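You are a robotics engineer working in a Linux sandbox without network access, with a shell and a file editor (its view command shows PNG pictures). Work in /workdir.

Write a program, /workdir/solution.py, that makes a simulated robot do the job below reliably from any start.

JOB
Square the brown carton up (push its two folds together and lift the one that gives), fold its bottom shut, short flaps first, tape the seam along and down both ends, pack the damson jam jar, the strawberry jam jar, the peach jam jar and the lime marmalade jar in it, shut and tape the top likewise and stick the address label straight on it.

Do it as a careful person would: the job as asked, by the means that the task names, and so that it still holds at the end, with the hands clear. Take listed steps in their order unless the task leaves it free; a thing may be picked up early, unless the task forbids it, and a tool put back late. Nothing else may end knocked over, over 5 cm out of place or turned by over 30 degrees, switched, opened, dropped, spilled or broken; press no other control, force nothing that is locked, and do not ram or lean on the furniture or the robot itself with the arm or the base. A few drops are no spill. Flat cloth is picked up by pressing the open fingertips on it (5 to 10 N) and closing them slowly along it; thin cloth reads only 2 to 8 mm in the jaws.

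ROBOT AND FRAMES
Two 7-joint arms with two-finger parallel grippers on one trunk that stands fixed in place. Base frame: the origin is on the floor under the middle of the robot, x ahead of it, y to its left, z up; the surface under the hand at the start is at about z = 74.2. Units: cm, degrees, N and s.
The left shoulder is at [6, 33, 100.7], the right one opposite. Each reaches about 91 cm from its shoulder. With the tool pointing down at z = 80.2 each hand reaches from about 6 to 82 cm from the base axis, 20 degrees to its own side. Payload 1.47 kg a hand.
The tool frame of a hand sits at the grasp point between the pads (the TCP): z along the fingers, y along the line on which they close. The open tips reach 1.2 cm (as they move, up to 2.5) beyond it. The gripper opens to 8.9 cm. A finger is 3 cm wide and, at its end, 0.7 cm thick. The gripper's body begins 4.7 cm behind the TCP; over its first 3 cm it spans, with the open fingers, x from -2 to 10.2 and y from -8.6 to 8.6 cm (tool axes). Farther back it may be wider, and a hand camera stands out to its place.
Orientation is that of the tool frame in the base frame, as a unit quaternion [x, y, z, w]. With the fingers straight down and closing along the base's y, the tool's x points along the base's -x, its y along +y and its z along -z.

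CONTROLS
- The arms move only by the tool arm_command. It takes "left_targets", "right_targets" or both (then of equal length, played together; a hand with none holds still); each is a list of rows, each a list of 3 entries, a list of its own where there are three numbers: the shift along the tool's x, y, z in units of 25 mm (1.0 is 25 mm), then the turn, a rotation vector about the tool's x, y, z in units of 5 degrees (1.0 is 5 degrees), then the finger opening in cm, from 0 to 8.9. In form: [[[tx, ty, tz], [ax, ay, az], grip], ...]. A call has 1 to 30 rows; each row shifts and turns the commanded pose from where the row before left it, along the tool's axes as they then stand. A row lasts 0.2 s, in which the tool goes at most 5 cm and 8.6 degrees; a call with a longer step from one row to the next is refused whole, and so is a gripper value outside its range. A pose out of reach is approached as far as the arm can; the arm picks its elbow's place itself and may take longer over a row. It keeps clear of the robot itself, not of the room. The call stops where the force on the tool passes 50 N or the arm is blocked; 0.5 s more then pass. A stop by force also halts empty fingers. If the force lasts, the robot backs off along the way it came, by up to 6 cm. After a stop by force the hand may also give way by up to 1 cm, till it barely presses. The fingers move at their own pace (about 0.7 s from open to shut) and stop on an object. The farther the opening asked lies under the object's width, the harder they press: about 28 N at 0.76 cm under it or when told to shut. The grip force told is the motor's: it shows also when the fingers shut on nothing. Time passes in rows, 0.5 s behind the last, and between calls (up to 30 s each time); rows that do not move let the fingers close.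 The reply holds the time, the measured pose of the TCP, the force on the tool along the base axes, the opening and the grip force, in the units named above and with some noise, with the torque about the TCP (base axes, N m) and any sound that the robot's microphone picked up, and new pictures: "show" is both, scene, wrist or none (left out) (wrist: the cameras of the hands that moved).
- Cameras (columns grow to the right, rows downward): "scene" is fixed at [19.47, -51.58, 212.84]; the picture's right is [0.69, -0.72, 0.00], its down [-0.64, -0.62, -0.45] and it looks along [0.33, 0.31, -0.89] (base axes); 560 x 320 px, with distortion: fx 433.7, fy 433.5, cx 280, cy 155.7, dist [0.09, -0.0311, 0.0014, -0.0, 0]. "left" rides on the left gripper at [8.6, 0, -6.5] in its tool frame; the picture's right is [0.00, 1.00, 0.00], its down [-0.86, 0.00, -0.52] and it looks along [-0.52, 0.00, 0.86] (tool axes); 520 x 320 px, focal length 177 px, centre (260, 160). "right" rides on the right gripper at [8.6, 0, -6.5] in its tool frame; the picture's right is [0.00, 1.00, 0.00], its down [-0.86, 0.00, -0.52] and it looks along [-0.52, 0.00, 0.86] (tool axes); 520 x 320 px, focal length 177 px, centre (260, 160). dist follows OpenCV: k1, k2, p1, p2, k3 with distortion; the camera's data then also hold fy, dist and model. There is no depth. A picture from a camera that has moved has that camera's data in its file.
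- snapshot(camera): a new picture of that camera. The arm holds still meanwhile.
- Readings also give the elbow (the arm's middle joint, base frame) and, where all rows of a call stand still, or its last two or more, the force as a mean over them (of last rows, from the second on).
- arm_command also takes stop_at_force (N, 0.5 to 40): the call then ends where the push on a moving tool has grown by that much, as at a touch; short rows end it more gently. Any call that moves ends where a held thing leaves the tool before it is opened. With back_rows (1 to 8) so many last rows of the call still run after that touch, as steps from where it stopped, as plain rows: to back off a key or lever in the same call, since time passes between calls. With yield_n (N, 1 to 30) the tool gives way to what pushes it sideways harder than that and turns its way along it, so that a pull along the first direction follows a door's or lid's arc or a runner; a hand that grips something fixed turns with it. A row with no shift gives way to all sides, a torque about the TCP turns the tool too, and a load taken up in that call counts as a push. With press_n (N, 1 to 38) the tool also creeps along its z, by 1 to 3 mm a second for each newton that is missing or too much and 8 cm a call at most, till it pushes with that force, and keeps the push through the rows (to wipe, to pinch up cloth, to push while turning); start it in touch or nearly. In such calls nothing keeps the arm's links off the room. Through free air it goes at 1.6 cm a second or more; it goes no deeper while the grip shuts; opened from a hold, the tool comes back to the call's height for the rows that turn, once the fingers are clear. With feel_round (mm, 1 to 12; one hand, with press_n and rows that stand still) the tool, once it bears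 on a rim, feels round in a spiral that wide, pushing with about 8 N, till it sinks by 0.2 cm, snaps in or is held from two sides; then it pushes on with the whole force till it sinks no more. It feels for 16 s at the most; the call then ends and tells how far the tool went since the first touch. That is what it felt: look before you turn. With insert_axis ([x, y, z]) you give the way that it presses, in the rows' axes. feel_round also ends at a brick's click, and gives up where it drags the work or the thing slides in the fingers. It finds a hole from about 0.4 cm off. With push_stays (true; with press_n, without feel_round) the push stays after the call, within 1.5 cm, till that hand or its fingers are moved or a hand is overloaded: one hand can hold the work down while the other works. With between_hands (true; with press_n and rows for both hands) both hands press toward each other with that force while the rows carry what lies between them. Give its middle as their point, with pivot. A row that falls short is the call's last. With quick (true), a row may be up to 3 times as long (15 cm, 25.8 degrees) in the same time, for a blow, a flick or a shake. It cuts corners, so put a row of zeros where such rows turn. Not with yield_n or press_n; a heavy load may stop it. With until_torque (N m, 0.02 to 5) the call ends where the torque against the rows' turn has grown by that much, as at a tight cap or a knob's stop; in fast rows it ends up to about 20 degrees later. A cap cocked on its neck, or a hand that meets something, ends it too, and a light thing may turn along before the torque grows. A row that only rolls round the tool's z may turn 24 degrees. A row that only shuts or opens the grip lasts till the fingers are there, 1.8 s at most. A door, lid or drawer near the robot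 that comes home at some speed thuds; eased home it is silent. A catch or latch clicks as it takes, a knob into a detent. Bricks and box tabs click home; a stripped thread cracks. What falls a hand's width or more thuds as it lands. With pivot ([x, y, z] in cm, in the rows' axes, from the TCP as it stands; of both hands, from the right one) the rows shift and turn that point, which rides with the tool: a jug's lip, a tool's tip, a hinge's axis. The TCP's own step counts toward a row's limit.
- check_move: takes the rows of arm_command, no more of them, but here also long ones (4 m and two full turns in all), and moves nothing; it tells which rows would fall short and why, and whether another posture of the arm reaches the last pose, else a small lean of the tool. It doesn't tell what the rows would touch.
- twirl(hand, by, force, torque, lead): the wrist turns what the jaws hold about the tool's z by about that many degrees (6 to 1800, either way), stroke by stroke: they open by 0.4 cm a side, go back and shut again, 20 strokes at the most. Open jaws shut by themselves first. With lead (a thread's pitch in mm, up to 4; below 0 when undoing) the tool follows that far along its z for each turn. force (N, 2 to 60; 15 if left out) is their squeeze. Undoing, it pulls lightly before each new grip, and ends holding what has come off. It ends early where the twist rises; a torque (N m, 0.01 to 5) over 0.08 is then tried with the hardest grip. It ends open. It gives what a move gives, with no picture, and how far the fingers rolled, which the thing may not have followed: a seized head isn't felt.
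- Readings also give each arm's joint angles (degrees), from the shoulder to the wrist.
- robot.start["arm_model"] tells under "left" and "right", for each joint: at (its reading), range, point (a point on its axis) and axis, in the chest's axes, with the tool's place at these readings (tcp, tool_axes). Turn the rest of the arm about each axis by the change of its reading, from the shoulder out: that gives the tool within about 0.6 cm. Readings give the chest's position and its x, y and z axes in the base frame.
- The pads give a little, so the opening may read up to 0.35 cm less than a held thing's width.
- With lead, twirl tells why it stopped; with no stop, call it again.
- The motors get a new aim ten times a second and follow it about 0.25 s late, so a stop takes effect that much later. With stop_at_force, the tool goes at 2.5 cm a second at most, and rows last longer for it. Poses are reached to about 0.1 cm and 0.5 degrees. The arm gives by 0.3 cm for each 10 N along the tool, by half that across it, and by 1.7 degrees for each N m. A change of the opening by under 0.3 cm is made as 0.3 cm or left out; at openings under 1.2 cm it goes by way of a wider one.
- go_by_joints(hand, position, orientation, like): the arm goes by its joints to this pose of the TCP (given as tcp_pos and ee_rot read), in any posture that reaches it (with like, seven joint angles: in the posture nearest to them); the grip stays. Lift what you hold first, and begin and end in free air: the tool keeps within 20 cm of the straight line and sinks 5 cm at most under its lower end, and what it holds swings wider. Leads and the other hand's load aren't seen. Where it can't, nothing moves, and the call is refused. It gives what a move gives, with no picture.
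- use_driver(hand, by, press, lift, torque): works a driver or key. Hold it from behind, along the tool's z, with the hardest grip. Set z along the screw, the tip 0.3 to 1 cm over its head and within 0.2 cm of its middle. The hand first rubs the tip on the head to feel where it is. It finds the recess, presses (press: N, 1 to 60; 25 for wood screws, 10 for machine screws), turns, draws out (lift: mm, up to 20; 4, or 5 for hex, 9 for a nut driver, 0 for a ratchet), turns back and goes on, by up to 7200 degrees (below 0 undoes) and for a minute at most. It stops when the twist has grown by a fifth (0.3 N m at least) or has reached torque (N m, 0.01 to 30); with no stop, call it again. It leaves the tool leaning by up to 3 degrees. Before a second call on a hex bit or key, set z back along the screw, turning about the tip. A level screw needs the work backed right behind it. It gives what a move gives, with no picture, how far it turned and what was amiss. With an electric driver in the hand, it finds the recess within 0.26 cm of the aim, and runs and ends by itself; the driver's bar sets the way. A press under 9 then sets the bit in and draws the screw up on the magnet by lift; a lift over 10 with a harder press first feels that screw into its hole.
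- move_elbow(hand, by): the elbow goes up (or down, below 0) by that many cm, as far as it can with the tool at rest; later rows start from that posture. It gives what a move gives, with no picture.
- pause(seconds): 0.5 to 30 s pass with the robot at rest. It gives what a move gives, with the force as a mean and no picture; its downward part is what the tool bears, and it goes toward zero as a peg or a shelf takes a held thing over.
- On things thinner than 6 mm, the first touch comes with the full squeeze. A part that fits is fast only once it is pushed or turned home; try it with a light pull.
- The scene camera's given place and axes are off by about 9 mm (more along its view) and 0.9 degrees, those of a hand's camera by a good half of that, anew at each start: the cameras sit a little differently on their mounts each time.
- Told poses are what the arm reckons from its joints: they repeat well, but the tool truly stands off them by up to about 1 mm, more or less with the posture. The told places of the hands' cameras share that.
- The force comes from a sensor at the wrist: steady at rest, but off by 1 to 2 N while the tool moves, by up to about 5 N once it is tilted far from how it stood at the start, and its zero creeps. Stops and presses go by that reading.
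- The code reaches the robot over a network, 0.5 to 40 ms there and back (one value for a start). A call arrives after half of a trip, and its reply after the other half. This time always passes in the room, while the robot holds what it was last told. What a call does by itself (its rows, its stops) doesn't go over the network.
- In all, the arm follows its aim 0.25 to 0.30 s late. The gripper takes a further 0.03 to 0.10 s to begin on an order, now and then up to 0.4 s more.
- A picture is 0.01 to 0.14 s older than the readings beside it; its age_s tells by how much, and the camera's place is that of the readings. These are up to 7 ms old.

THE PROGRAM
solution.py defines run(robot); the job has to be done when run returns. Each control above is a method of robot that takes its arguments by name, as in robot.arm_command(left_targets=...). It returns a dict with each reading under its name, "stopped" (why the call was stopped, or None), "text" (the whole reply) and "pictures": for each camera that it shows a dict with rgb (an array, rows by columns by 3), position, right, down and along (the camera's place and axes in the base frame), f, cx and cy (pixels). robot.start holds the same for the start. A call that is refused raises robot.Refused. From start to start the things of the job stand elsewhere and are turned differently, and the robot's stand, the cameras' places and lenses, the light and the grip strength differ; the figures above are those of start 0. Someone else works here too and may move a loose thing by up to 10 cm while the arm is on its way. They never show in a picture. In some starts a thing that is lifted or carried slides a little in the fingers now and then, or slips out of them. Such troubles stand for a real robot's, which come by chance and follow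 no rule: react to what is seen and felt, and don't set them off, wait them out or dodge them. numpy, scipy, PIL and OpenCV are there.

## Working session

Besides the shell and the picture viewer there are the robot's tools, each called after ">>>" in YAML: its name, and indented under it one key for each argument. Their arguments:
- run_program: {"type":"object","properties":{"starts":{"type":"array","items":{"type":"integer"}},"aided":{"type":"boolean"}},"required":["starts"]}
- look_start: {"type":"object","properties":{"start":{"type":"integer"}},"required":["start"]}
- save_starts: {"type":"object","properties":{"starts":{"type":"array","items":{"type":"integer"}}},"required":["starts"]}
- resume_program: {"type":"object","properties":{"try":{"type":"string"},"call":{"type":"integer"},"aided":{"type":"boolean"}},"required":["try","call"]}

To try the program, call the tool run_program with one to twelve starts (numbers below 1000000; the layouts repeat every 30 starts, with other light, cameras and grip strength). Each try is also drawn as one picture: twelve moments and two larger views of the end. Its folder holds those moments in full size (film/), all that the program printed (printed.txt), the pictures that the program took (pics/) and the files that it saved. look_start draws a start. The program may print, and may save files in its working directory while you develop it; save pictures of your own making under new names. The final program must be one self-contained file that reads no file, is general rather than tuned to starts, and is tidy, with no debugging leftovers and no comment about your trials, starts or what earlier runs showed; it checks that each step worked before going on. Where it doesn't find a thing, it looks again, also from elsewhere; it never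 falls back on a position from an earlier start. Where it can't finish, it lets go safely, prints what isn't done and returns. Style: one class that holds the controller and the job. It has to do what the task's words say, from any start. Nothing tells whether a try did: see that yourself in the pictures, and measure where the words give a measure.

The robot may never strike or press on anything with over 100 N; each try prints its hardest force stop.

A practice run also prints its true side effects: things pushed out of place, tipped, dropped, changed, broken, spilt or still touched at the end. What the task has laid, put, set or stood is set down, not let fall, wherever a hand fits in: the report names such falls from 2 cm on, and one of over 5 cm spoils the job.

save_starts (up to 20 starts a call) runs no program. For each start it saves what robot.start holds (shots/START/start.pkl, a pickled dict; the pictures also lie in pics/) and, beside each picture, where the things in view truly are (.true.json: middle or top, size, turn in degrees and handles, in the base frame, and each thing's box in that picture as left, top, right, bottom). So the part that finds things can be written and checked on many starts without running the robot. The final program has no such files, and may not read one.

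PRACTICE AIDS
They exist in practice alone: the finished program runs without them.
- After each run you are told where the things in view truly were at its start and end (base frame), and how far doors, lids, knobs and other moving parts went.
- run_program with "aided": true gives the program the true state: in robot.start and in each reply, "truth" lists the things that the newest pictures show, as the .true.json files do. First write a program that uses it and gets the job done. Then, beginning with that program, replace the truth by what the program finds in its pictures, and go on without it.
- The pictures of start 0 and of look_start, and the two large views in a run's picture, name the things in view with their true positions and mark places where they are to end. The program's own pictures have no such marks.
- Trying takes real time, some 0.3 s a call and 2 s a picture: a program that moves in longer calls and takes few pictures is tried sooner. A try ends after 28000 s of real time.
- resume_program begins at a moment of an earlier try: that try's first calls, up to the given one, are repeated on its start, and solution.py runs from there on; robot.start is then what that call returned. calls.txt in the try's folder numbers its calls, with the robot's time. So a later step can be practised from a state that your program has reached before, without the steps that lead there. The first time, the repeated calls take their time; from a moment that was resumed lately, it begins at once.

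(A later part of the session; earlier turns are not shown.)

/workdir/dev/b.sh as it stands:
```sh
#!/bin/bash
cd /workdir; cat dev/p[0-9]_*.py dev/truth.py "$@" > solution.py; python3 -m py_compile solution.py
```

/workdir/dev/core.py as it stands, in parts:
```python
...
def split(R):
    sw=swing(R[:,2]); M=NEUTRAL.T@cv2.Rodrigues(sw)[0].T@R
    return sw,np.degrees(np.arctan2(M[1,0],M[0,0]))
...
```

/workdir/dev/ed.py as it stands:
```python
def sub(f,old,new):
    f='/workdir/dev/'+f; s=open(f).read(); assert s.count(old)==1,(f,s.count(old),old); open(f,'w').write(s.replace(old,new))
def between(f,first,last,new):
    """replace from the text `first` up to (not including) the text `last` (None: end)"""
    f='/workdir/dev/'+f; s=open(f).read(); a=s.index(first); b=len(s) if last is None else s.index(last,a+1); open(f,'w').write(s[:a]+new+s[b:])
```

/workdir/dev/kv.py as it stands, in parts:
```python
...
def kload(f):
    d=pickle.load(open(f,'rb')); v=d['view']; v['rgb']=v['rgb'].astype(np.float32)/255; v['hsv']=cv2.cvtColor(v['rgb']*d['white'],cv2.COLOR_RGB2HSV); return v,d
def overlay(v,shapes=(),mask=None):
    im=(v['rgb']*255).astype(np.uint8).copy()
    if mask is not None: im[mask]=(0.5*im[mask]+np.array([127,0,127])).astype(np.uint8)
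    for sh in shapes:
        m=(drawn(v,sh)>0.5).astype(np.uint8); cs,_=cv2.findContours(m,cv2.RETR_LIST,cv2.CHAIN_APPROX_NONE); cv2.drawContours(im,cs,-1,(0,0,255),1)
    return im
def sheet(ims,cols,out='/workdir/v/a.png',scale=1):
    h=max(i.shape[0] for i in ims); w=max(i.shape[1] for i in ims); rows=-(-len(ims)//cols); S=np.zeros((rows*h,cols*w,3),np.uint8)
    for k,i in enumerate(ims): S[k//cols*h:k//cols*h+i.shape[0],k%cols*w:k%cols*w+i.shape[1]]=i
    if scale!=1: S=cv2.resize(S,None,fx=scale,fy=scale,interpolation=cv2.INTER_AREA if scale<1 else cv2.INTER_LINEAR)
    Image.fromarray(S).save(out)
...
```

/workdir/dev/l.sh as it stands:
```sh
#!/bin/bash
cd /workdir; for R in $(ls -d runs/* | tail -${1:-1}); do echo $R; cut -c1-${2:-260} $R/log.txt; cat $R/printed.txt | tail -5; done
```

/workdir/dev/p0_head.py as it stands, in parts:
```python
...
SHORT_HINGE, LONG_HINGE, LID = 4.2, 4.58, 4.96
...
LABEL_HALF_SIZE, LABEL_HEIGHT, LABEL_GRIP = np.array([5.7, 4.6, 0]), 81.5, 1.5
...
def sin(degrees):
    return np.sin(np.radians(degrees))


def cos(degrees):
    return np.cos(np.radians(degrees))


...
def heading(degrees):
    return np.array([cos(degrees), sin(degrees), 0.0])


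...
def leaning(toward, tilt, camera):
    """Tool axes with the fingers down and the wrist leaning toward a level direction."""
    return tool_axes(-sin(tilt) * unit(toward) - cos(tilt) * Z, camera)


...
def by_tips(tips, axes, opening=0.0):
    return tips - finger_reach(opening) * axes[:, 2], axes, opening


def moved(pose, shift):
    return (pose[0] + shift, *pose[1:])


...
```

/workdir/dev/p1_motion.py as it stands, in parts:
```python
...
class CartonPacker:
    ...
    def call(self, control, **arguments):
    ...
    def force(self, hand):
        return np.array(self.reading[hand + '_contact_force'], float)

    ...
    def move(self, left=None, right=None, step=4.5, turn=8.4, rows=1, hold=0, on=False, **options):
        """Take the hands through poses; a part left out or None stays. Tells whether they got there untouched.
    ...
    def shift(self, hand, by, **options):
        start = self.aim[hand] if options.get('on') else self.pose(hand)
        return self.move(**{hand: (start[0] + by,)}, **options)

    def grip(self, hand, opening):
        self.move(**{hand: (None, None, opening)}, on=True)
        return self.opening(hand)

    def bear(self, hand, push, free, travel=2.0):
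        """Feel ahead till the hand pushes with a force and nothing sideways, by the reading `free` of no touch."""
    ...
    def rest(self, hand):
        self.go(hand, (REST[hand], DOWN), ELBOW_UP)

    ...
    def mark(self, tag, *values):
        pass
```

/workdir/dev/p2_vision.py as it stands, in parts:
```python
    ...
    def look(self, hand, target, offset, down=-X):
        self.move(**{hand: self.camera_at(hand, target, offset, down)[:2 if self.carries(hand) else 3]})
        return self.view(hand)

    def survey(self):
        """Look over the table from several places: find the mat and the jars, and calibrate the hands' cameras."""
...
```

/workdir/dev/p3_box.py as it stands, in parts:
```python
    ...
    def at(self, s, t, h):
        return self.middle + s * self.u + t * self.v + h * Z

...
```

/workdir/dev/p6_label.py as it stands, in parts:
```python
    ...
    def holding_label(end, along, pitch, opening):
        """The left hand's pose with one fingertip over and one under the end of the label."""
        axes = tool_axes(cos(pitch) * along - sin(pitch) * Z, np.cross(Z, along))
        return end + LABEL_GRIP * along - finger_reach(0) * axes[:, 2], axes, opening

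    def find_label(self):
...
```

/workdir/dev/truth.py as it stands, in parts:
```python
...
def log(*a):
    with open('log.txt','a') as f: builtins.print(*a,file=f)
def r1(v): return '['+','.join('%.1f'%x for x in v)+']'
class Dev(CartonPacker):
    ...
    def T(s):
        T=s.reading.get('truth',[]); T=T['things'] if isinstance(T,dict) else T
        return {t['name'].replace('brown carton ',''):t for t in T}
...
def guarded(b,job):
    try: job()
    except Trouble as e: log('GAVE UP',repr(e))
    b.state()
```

View /workdir/v/a.png

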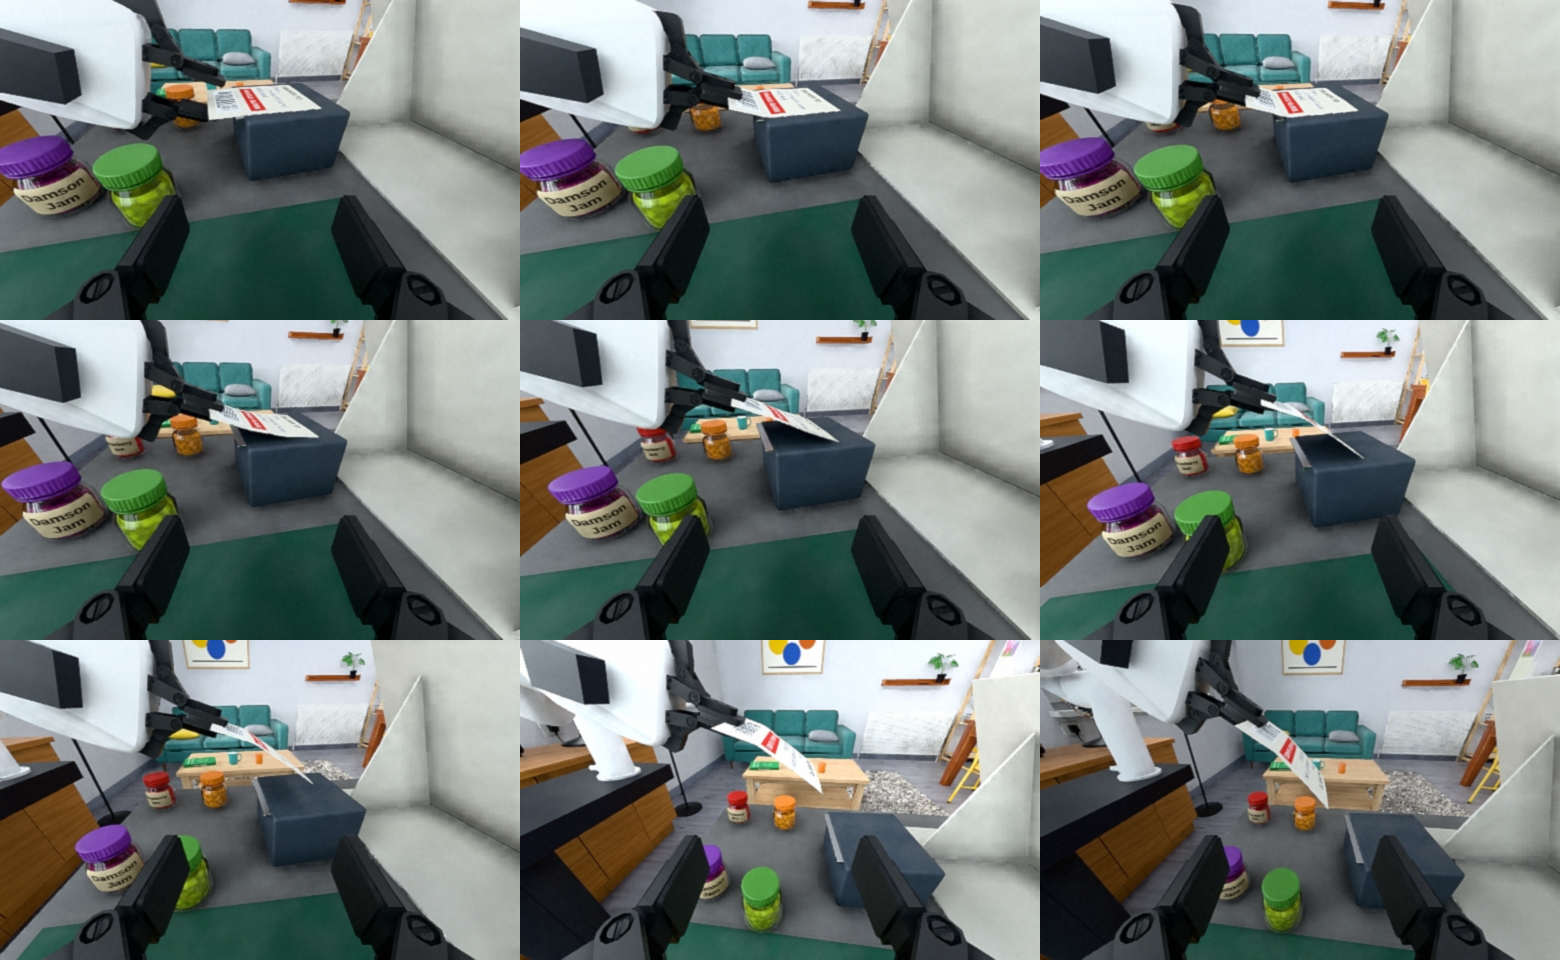

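```bash
cd /workdir
python3 - <<'E'
exec(open('/workdir/dev/ed.py').read())
sub('p6_label.py',"np.cross(Z, along))\n        return end","np.cross(along, Z))\n        return end")
E
cat > dev/x3.py <<'E'
def lab(b,tag,side=False):
    if side: b.look('right',b.at(-2,0,LID),14*b.u-16*b.v+20*Z,-Z)
    else: b.call('snapshot',camera='scene')
    t=b.T().get('address label'); B=np.array([b.u,b.v,Z])
    log(tag,b.ncall,t and (r1(B@(np.array(t['centre'])-b.at(0,0,LID))),t['yaw'],t['tilt'],t['foot_top_z']))
def run(robot):
    b=Dev(robot)
    def job():
        b.survey(); b.find_label()
        along=heading(b.label[1]); end=b.label[0]-LABEL_HALF_SIZE[0]*along; H=b.holding_label
        b.move(left=[H(end-5*along+9*Z,along,30,3),H(end-3*along+0.6*Z,along,20,3)])
        b.move(left=H(end+0.5*Z,along,20,3),stop_at_force=4); b.mark('at label')
        b.grip('left',0); b.mark('gripped')
        b.move(left=[H(end+up*Z-back*along,along,20,0) for up,back in ((1.2,-0.1),(2,0),(3.5,0.3),(5,1))],step=0.5); b.mark('peel')
        b.move(left=H(end+12*Z-4*along,along,20,0),step=2)
        u=b.u=heading(-30); b.v=v=np.cross(Z,u); b.middle=np.array([66,-27,75.2-LID]); P=42
        def lay(a,op=0): return H(b.at(5.7-9.75*cos(a)-1.5,0,LID+9.75*sin(a)),u,P,op)
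        b.move(left=[moved(lay(54),9*Z),moved(lay(54),2*Z)],step=3); b.mark('above'); lab(b,'above',1)
        for a in (54,40,25,12,6):
            b.move(left=lay(a),step=0.6); b.mark('lay %d'%a); lab(b,'lay',1)
        def on(s,t,h): return by_tips(b.at(s,t,LID+h),leaning(u,20,-v))
        b.move(right=[on(4,0,6),on(4,0,1)],hold=2); b.bear('right',-6*Z,b.force('right')); b.mark('pressed'); lab(b,'pressed')
        b.shift('right',-3.5*u,on=True,step=0.7); b.mark('wiped'); lab(b,'wiped')
        b.grip('left',1.5); b.mark('opened'); lab(b,'opened')
        for k in range(4):
            b.shift('left',-0.7*u+0.2*Z,step=0.4,hold=1,on=True); b.mark('back'); lab(b,'back')
        b.shift('left',-4*u+5*Z); b.mark('clear'); lab(b,'clear')
        b.shift('right',6*Z); lab(b,'free',1); b.rest('left'); b.look('right',b.at(-2,0,LID),-3*X+20*Z)
    guarded(b,job)
E
dev/b.sh dev/x3.py
```

```text
(no output)
```

>>> run_program:
  starts: [28]
  aided: true

```text
start 28: the program ran to its end; ended at 107 s after 79 calls; force stops 0; side effects: none; picture: runs/062_start28/film.png
truly, at the start (base frame, cm): brown carton middle [66.8, -31.1, 74.4], turned -98.0 degrees; damson jam jar middle [59.6, -5.8, 77.1], turned 28.0 degrees; brown carton inside top [62.8, -30.6, 81.5], turned -98.0 degrees; strawberry jam jar middle [58.4, 11.2, 77.1], turned -7.0 degrees; peach jam jar middle [68.8, 10.1, 77.1], turned -137.0 degrees; lime marmalade jar middle [67.8, -8.7, 77.1], turned -176.0 degrees; address label middle [79.4, -0.8, 81.5], turned -87.0 degrees; brown carton left bottom flap middle [59.5, -27.1, 75.0], turned to 0.0 degrees (shut 90.0, open 0.0); brown carton front bottom flap middle [58.7, -30.0, 74.4], turned to 0.0 degrees (shut 90.0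, open 0.0); brown carton back bottom flap middle [56.8, -43.9, 75.3], turned to 0.0 degrees (shut 90.0, open 0.0); brown carton left wall middle [67.2, -28.1, 75.0], turned to 2.0 degrees (shut 90.0, open 0.0); label feeder middle [82.0, -0.7, 77.7], turned -87.0 degrees
truly, at the end (base frame, cm): brown carton middle [66.6, -31.2, 74.4], turned -98.0 degrees; damson jam jar middle [59.6, -5.8, 77.1], turned 28.0 degrees; brown carton inside top [62.7, -30.7, 81.5], turned -98.0 degrees; strawberry jam jar middle [58.4, 11.2, 77.1], turned -7.0 degrees; peach jam jar middle [68.8, 10.1, 77.1], turned -137.0 degrees; lime marmalade jar middle [67.8, -8.7, 77.1], turned -176.0 degrees; address label middle [65.7, -27.0, 75.3], turned -120.0 degrees; brown carton left bottom flap middle [59.3, -27.2, 75.0], turned to 0.3 degrees (shut 90.0, open 0.0); brown carton front bottom flap middle [58.5, -30.1, 74.4], turned to 0.0 degrees (shut 90.0, open 0.0); brown carton left wall middle [67.0, -28.2, 75.0], turned to 2.0 degrees (shut 90.0, open 0.0); brown carton back bottom flap middle [56.6, -44.0, 75.3], turned to -0.0 degrees (shut 90.0, open 0.0); brown carton left top flap middle [74.7, -29.3, 75.0], turned to 0.0 degrees (shut 90.0, open 0.0); brown carton front top flap middle [74.7, -32.3, 74.4], turned to 0.0 degrees (shut 90.0, open 0.0); brown carton back wall middle [64.7, -45.1, 75.3], turned to 178.0 degrees (shut 90.0, open 0.0); brown carton back top flap middle [72.8, -46.2, 75.3], turned to 0.0 degrees (shut 90.0, open 0.0); label feeder middle [82.0, -0.7, 77.7], turned -87.0 degrees
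truly, parts that move: brown carton left bottom flap turns from 90 (shut) to 0 (open) degrees: 0 at the start, -0.2 to 0.3 on the way, 0.3 at the end; brown carton front bottom flap turns from 90 (shut) to 0 (open) degrees: 0 at the start, 0 to 0.6 on the way, 0 at the end; brown carton back bottom flap turns from 90 (shut) to 0 (open) degrees: 0 at the start, 0 to 0 on the way, -0 at the end; brown carton left wall turns from 90 (shut) to 0 (open) degrees: 2 at the start, 2 to 2 on the way, 2 at the end; brown carton back wall turns from 90 (shut) to 0 (open) degrees: 178 at the start, 178 to 178 on the way, 178 at the end; brown carton left top flap turns from 90 (shut) to 0 (open) degrees: 0 at the start, 0 to 0 on the way, 0 at the end; brown carton front top flap turns from 90 (shut) to 0 (open) degrees: 0 at the start, 0 to 0 on the way, 0 at the end; brown carton back top flap turns from 90 (shut) to 0 (open) degrees: 0 at the start, 0 to 0 on the way, 0 at the end
```

```bash
cd /workdir && dev/l.sh 1 250 | grep -v " fit " | sed -E 's/(R\[.*) \[[-0-9,]+\]/\1/' ; python3 - <<'E'
exec(open('dev/kv.py').read())
fs=sorted(glob.glob(sorted(glob.glob('runs/*'))[-1]+'/k*right*'))[-8:]
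sheet([overlay(kload(f)[0]) for f in fs],3)
E
```

```text
runs/062_start28
16 calibrated [ 0.06 -0.93  0.04 -0.21 -0.05 -0.59] [ 0.06  0.13  1.37 -0.4  -0.39  0.05]
16 mat [ 71.46 -33.2   74.2 ]
21 at label L[-32.0,3.8,7.3] F[-0.3,0.9,0.3] w3.0 [33,48,1,87,-118,40,49] R[18.4,-10.7,28.7] F[-0.2,0.0,0.1] w8.9
22 gripped L[-32.0,3.8,7.5] F[-0.7,0.8,3.1] w0.0 [33,48,1,87,-119,40,49] R[18.4,-10.7,28.7] F[-0.1,0.1,0.1] w8.9
23 peel L[-31.9,2.8,11.6] F[-0.5,0.8,0.2] w0.0 [33,42,1,91,-115,40,45] R[18.3,-10.7,28.7] F[-0.2,0.1,0.1] w8.9
25 above L[-0.0,-0.0,15.0] F[0.3,0.4,0.1] w0.0 [33,60,20,61,-69,23,-26] R[7.8,-23.9,33.2] F[-0.2,0.2,0.0] w8.9
above 27 ('[2.5,-0.1,6.7]', -120.0, 53, [77.5, 86.3])
28 lay 54 L[-0.0,0.0,12.9] F[0.3,0.3,0.0] w0.0 [34,62,18,60,-71,22,-24] R[7.1,-15.1,14.6] F[-1.0,0.7,0.5] w8.9
lay 30 ('[2.5,0.1,4.6]', -120.0, 53, [75.4, 84.2])
31 lay 40 L[-1.8,0.1,11.2] F[0.7,-0.0,0.0] w0.0 [34,60,17,65,-77,20,-16] R[7.1,-15.2,14.5] F[-1.1,0.7,0.5] w8.9
lay 33 ('[1.6,0.1,3.6]', -120.0, 40, [75.2, 82.4])
34 lay 25 L[-3.2,-0.0,9.1] F[0.7,0.4,-0.1] w0.0 [35,59,14,69,-81,18,-9] R[7.1,-15.2,14.6] F[-1.0,0.7,0.4] w8.9
lay 36 ('[0.7,0.0,2.6]', -120.0, 26, [75.2, 80.4])
37 lay 12 L[-3.7,0.0,7.0] F[0.3,0.3,0.3] w0.0 [36,60,12,69,-84,16,-5] R[7.1,-15.2,14.6] F[-1.0,0.7,0.3] w8.9
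lay 39 ('[0.3,0.1,1.5]', -120.0, 7, [75.1, 78.3])
40 lay 6 L[-3.8,-0.0,6.4] F[-0.9,0.2,4.1] w0.0 [38,61,10,69,-88,15,0] R[7.1,-15.2,14.5] F[-1.0,0.8,0.4] w8.9
lay 42 ('[0.3,0.1,1.2]', -120.0, 1, [75.0, 77.8])
56 pressed L[-3.8,-0.1,6.4] F[-0.5,0.7,4.5] w0.0 [37,61,10,68,-88,15,0] R[4.2,-0.1,5.1] F[0.6,0.6,5.7] w0.0
pressed 57 ('[0.4,-0.0,1.2]', -120.0, 1, [75.0, 77.8])
58 wiped L[-3.9,-0.0,6.4] F[-0.9,1.9,4.4] w0.0 [37,61,10,69,-88,15,0] R[0.7,-0.1,5.1] F[2.1,0.9,5.2] w0.0
wiped 59 ('[0.3,-0.1,1.2]', -120.0, 2, [75.0, 77.8])
60 opened L[-4.0,-0.1,6.0] F[-0.0,-0.4,0.3] w1.5 [38,61,10,69,-88,15,0] R[0.7,-0.2,5.1] F[1.6,0.7,6.2] w0.0
opened 61 ('[0.0,0.0,0.7]', -120.0, 2, [75.0, 76.9])
62 back L[-4.7,-0.0,6.2] F[0.3,0.2,0.0] w1.5 [38,59,9,71,-89,15,2] R[0.7,-0.1,5.1] F[1.5,0.6,6.2] w0.0
back 63 ('[-0.1,-0.0,0.6]', -120.0, 2, [75.0, 76.6])
64 back L[-5.4,-0.0,6.4] F[0.5,0.3,0.2] w1.5 [38,58,8,73,-91,15,4] R[0.7,-0.1,5.1] F[1.2,0.5,6.3] w0.0
back 65 ('[-0.2,-0.1,0.2]', -120.0, 2, [75.0, 75.8])
66 back L[-6.1,-0.1,6.6] F[0.4,0.5,0.1] w1.5 [39,56,8,75,-93,15,7] R[0.7,-0.2,5.1] F[1.1,0.4,6.3] w0.0
back 67 ('[-0.2,-0.1,0.2]', -120.0, 2, [75.0, 75.8])
68 back L[-6.8,-0.1,6.8] F[0.2,0.2,-0.1] w1.5 [39,55,7,77,-94,15,9] R[0.7,-0.2,5.1] F[1.1,0.4,6.3] w0.0
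back 69 ('[-0.2,-0.1,0.1]', -120.0, 2, [75.0, 75.7])
70 clear L[-10.8,-0.1,11.9] F[0.0,0.1,-0.1] w1.5 [39,42,8,90,-94,15,10] R[0.7,-0.2,5.1] F[0.8,0.4,6.3] w0.0
clear 71 ('[-0.2,-0.1,0.1]', -120.0, 2, [75.0, 75.7])
free 75 ('[-0.3,-0.1,0.1]', -120.0, 2, [75.0, 75.6])
      lbo=0.3 fbo=0.0 lw=2.0 babo=-0.0 lt=0.0 ft=0.0 baw=178.0 bat=0.0 | bc[2.6,-3.3,4.2] lw[1.5,-0.5,4.8] baw[7.9,-16.3,5.1] -98.0
```

View /workdir/v/a.png

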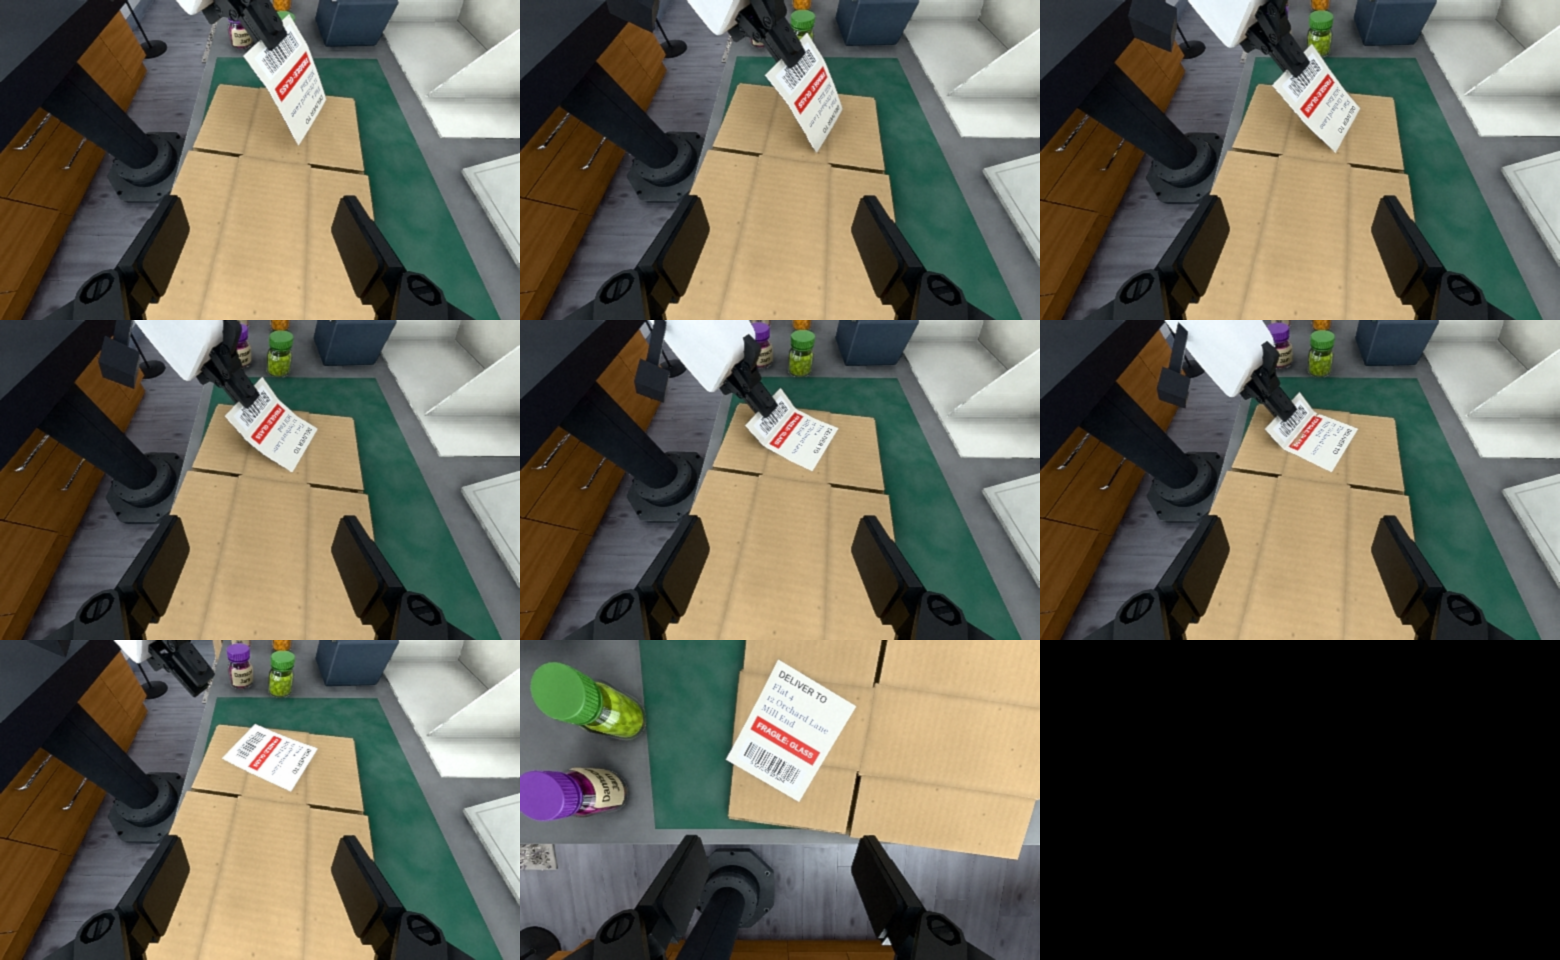

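```bash
cd /workdir
grep -h calibrated runs/05[49]*/log.txt runs/050*/log.txt; ls runs/059_start0/k1[6-9]*; python3 - <<'E'
exec(open('dev/kv.py').read())
fs=sorted(glob.glob('runs/059_start0/k1[7-9]*'))[:4]+sorted(glob.glob('runs/054_start0/k1[6-9]*'))[:4]
ims=[]
for f in fs:
    v,d=kload(f); h,s,val=cv2.split(v['hsv']); m=(h>20)&(h<45)&(s>0.6)
    ims+=[overlay(v),overlay(v,mask=m)]
sheet(ims,4,scale=0.75)
E
```

```text
16 calibrated [-0.45 -1.23  0.42  0.12 -0.58  0.29] [-0.04 -0.58  1.26  0.16 -0.06  0.18]
16 calibrated [-0.43 -0.17  0.58  1.31 -0.48  0.24] [ 0.02 -0.47  1.5   0.42 -0.03 -0.18]
13 calibrated [-0.47 -1.15  0.43  0.17 -0.46  0.35] [-0.01 -0.56  1.48  0.25 -0.08  0.19]
runs/059_start0/k173_left.pkl
runs/059_start0/k176_right.pkl
runs/059_start0/k179_right.pkl
```

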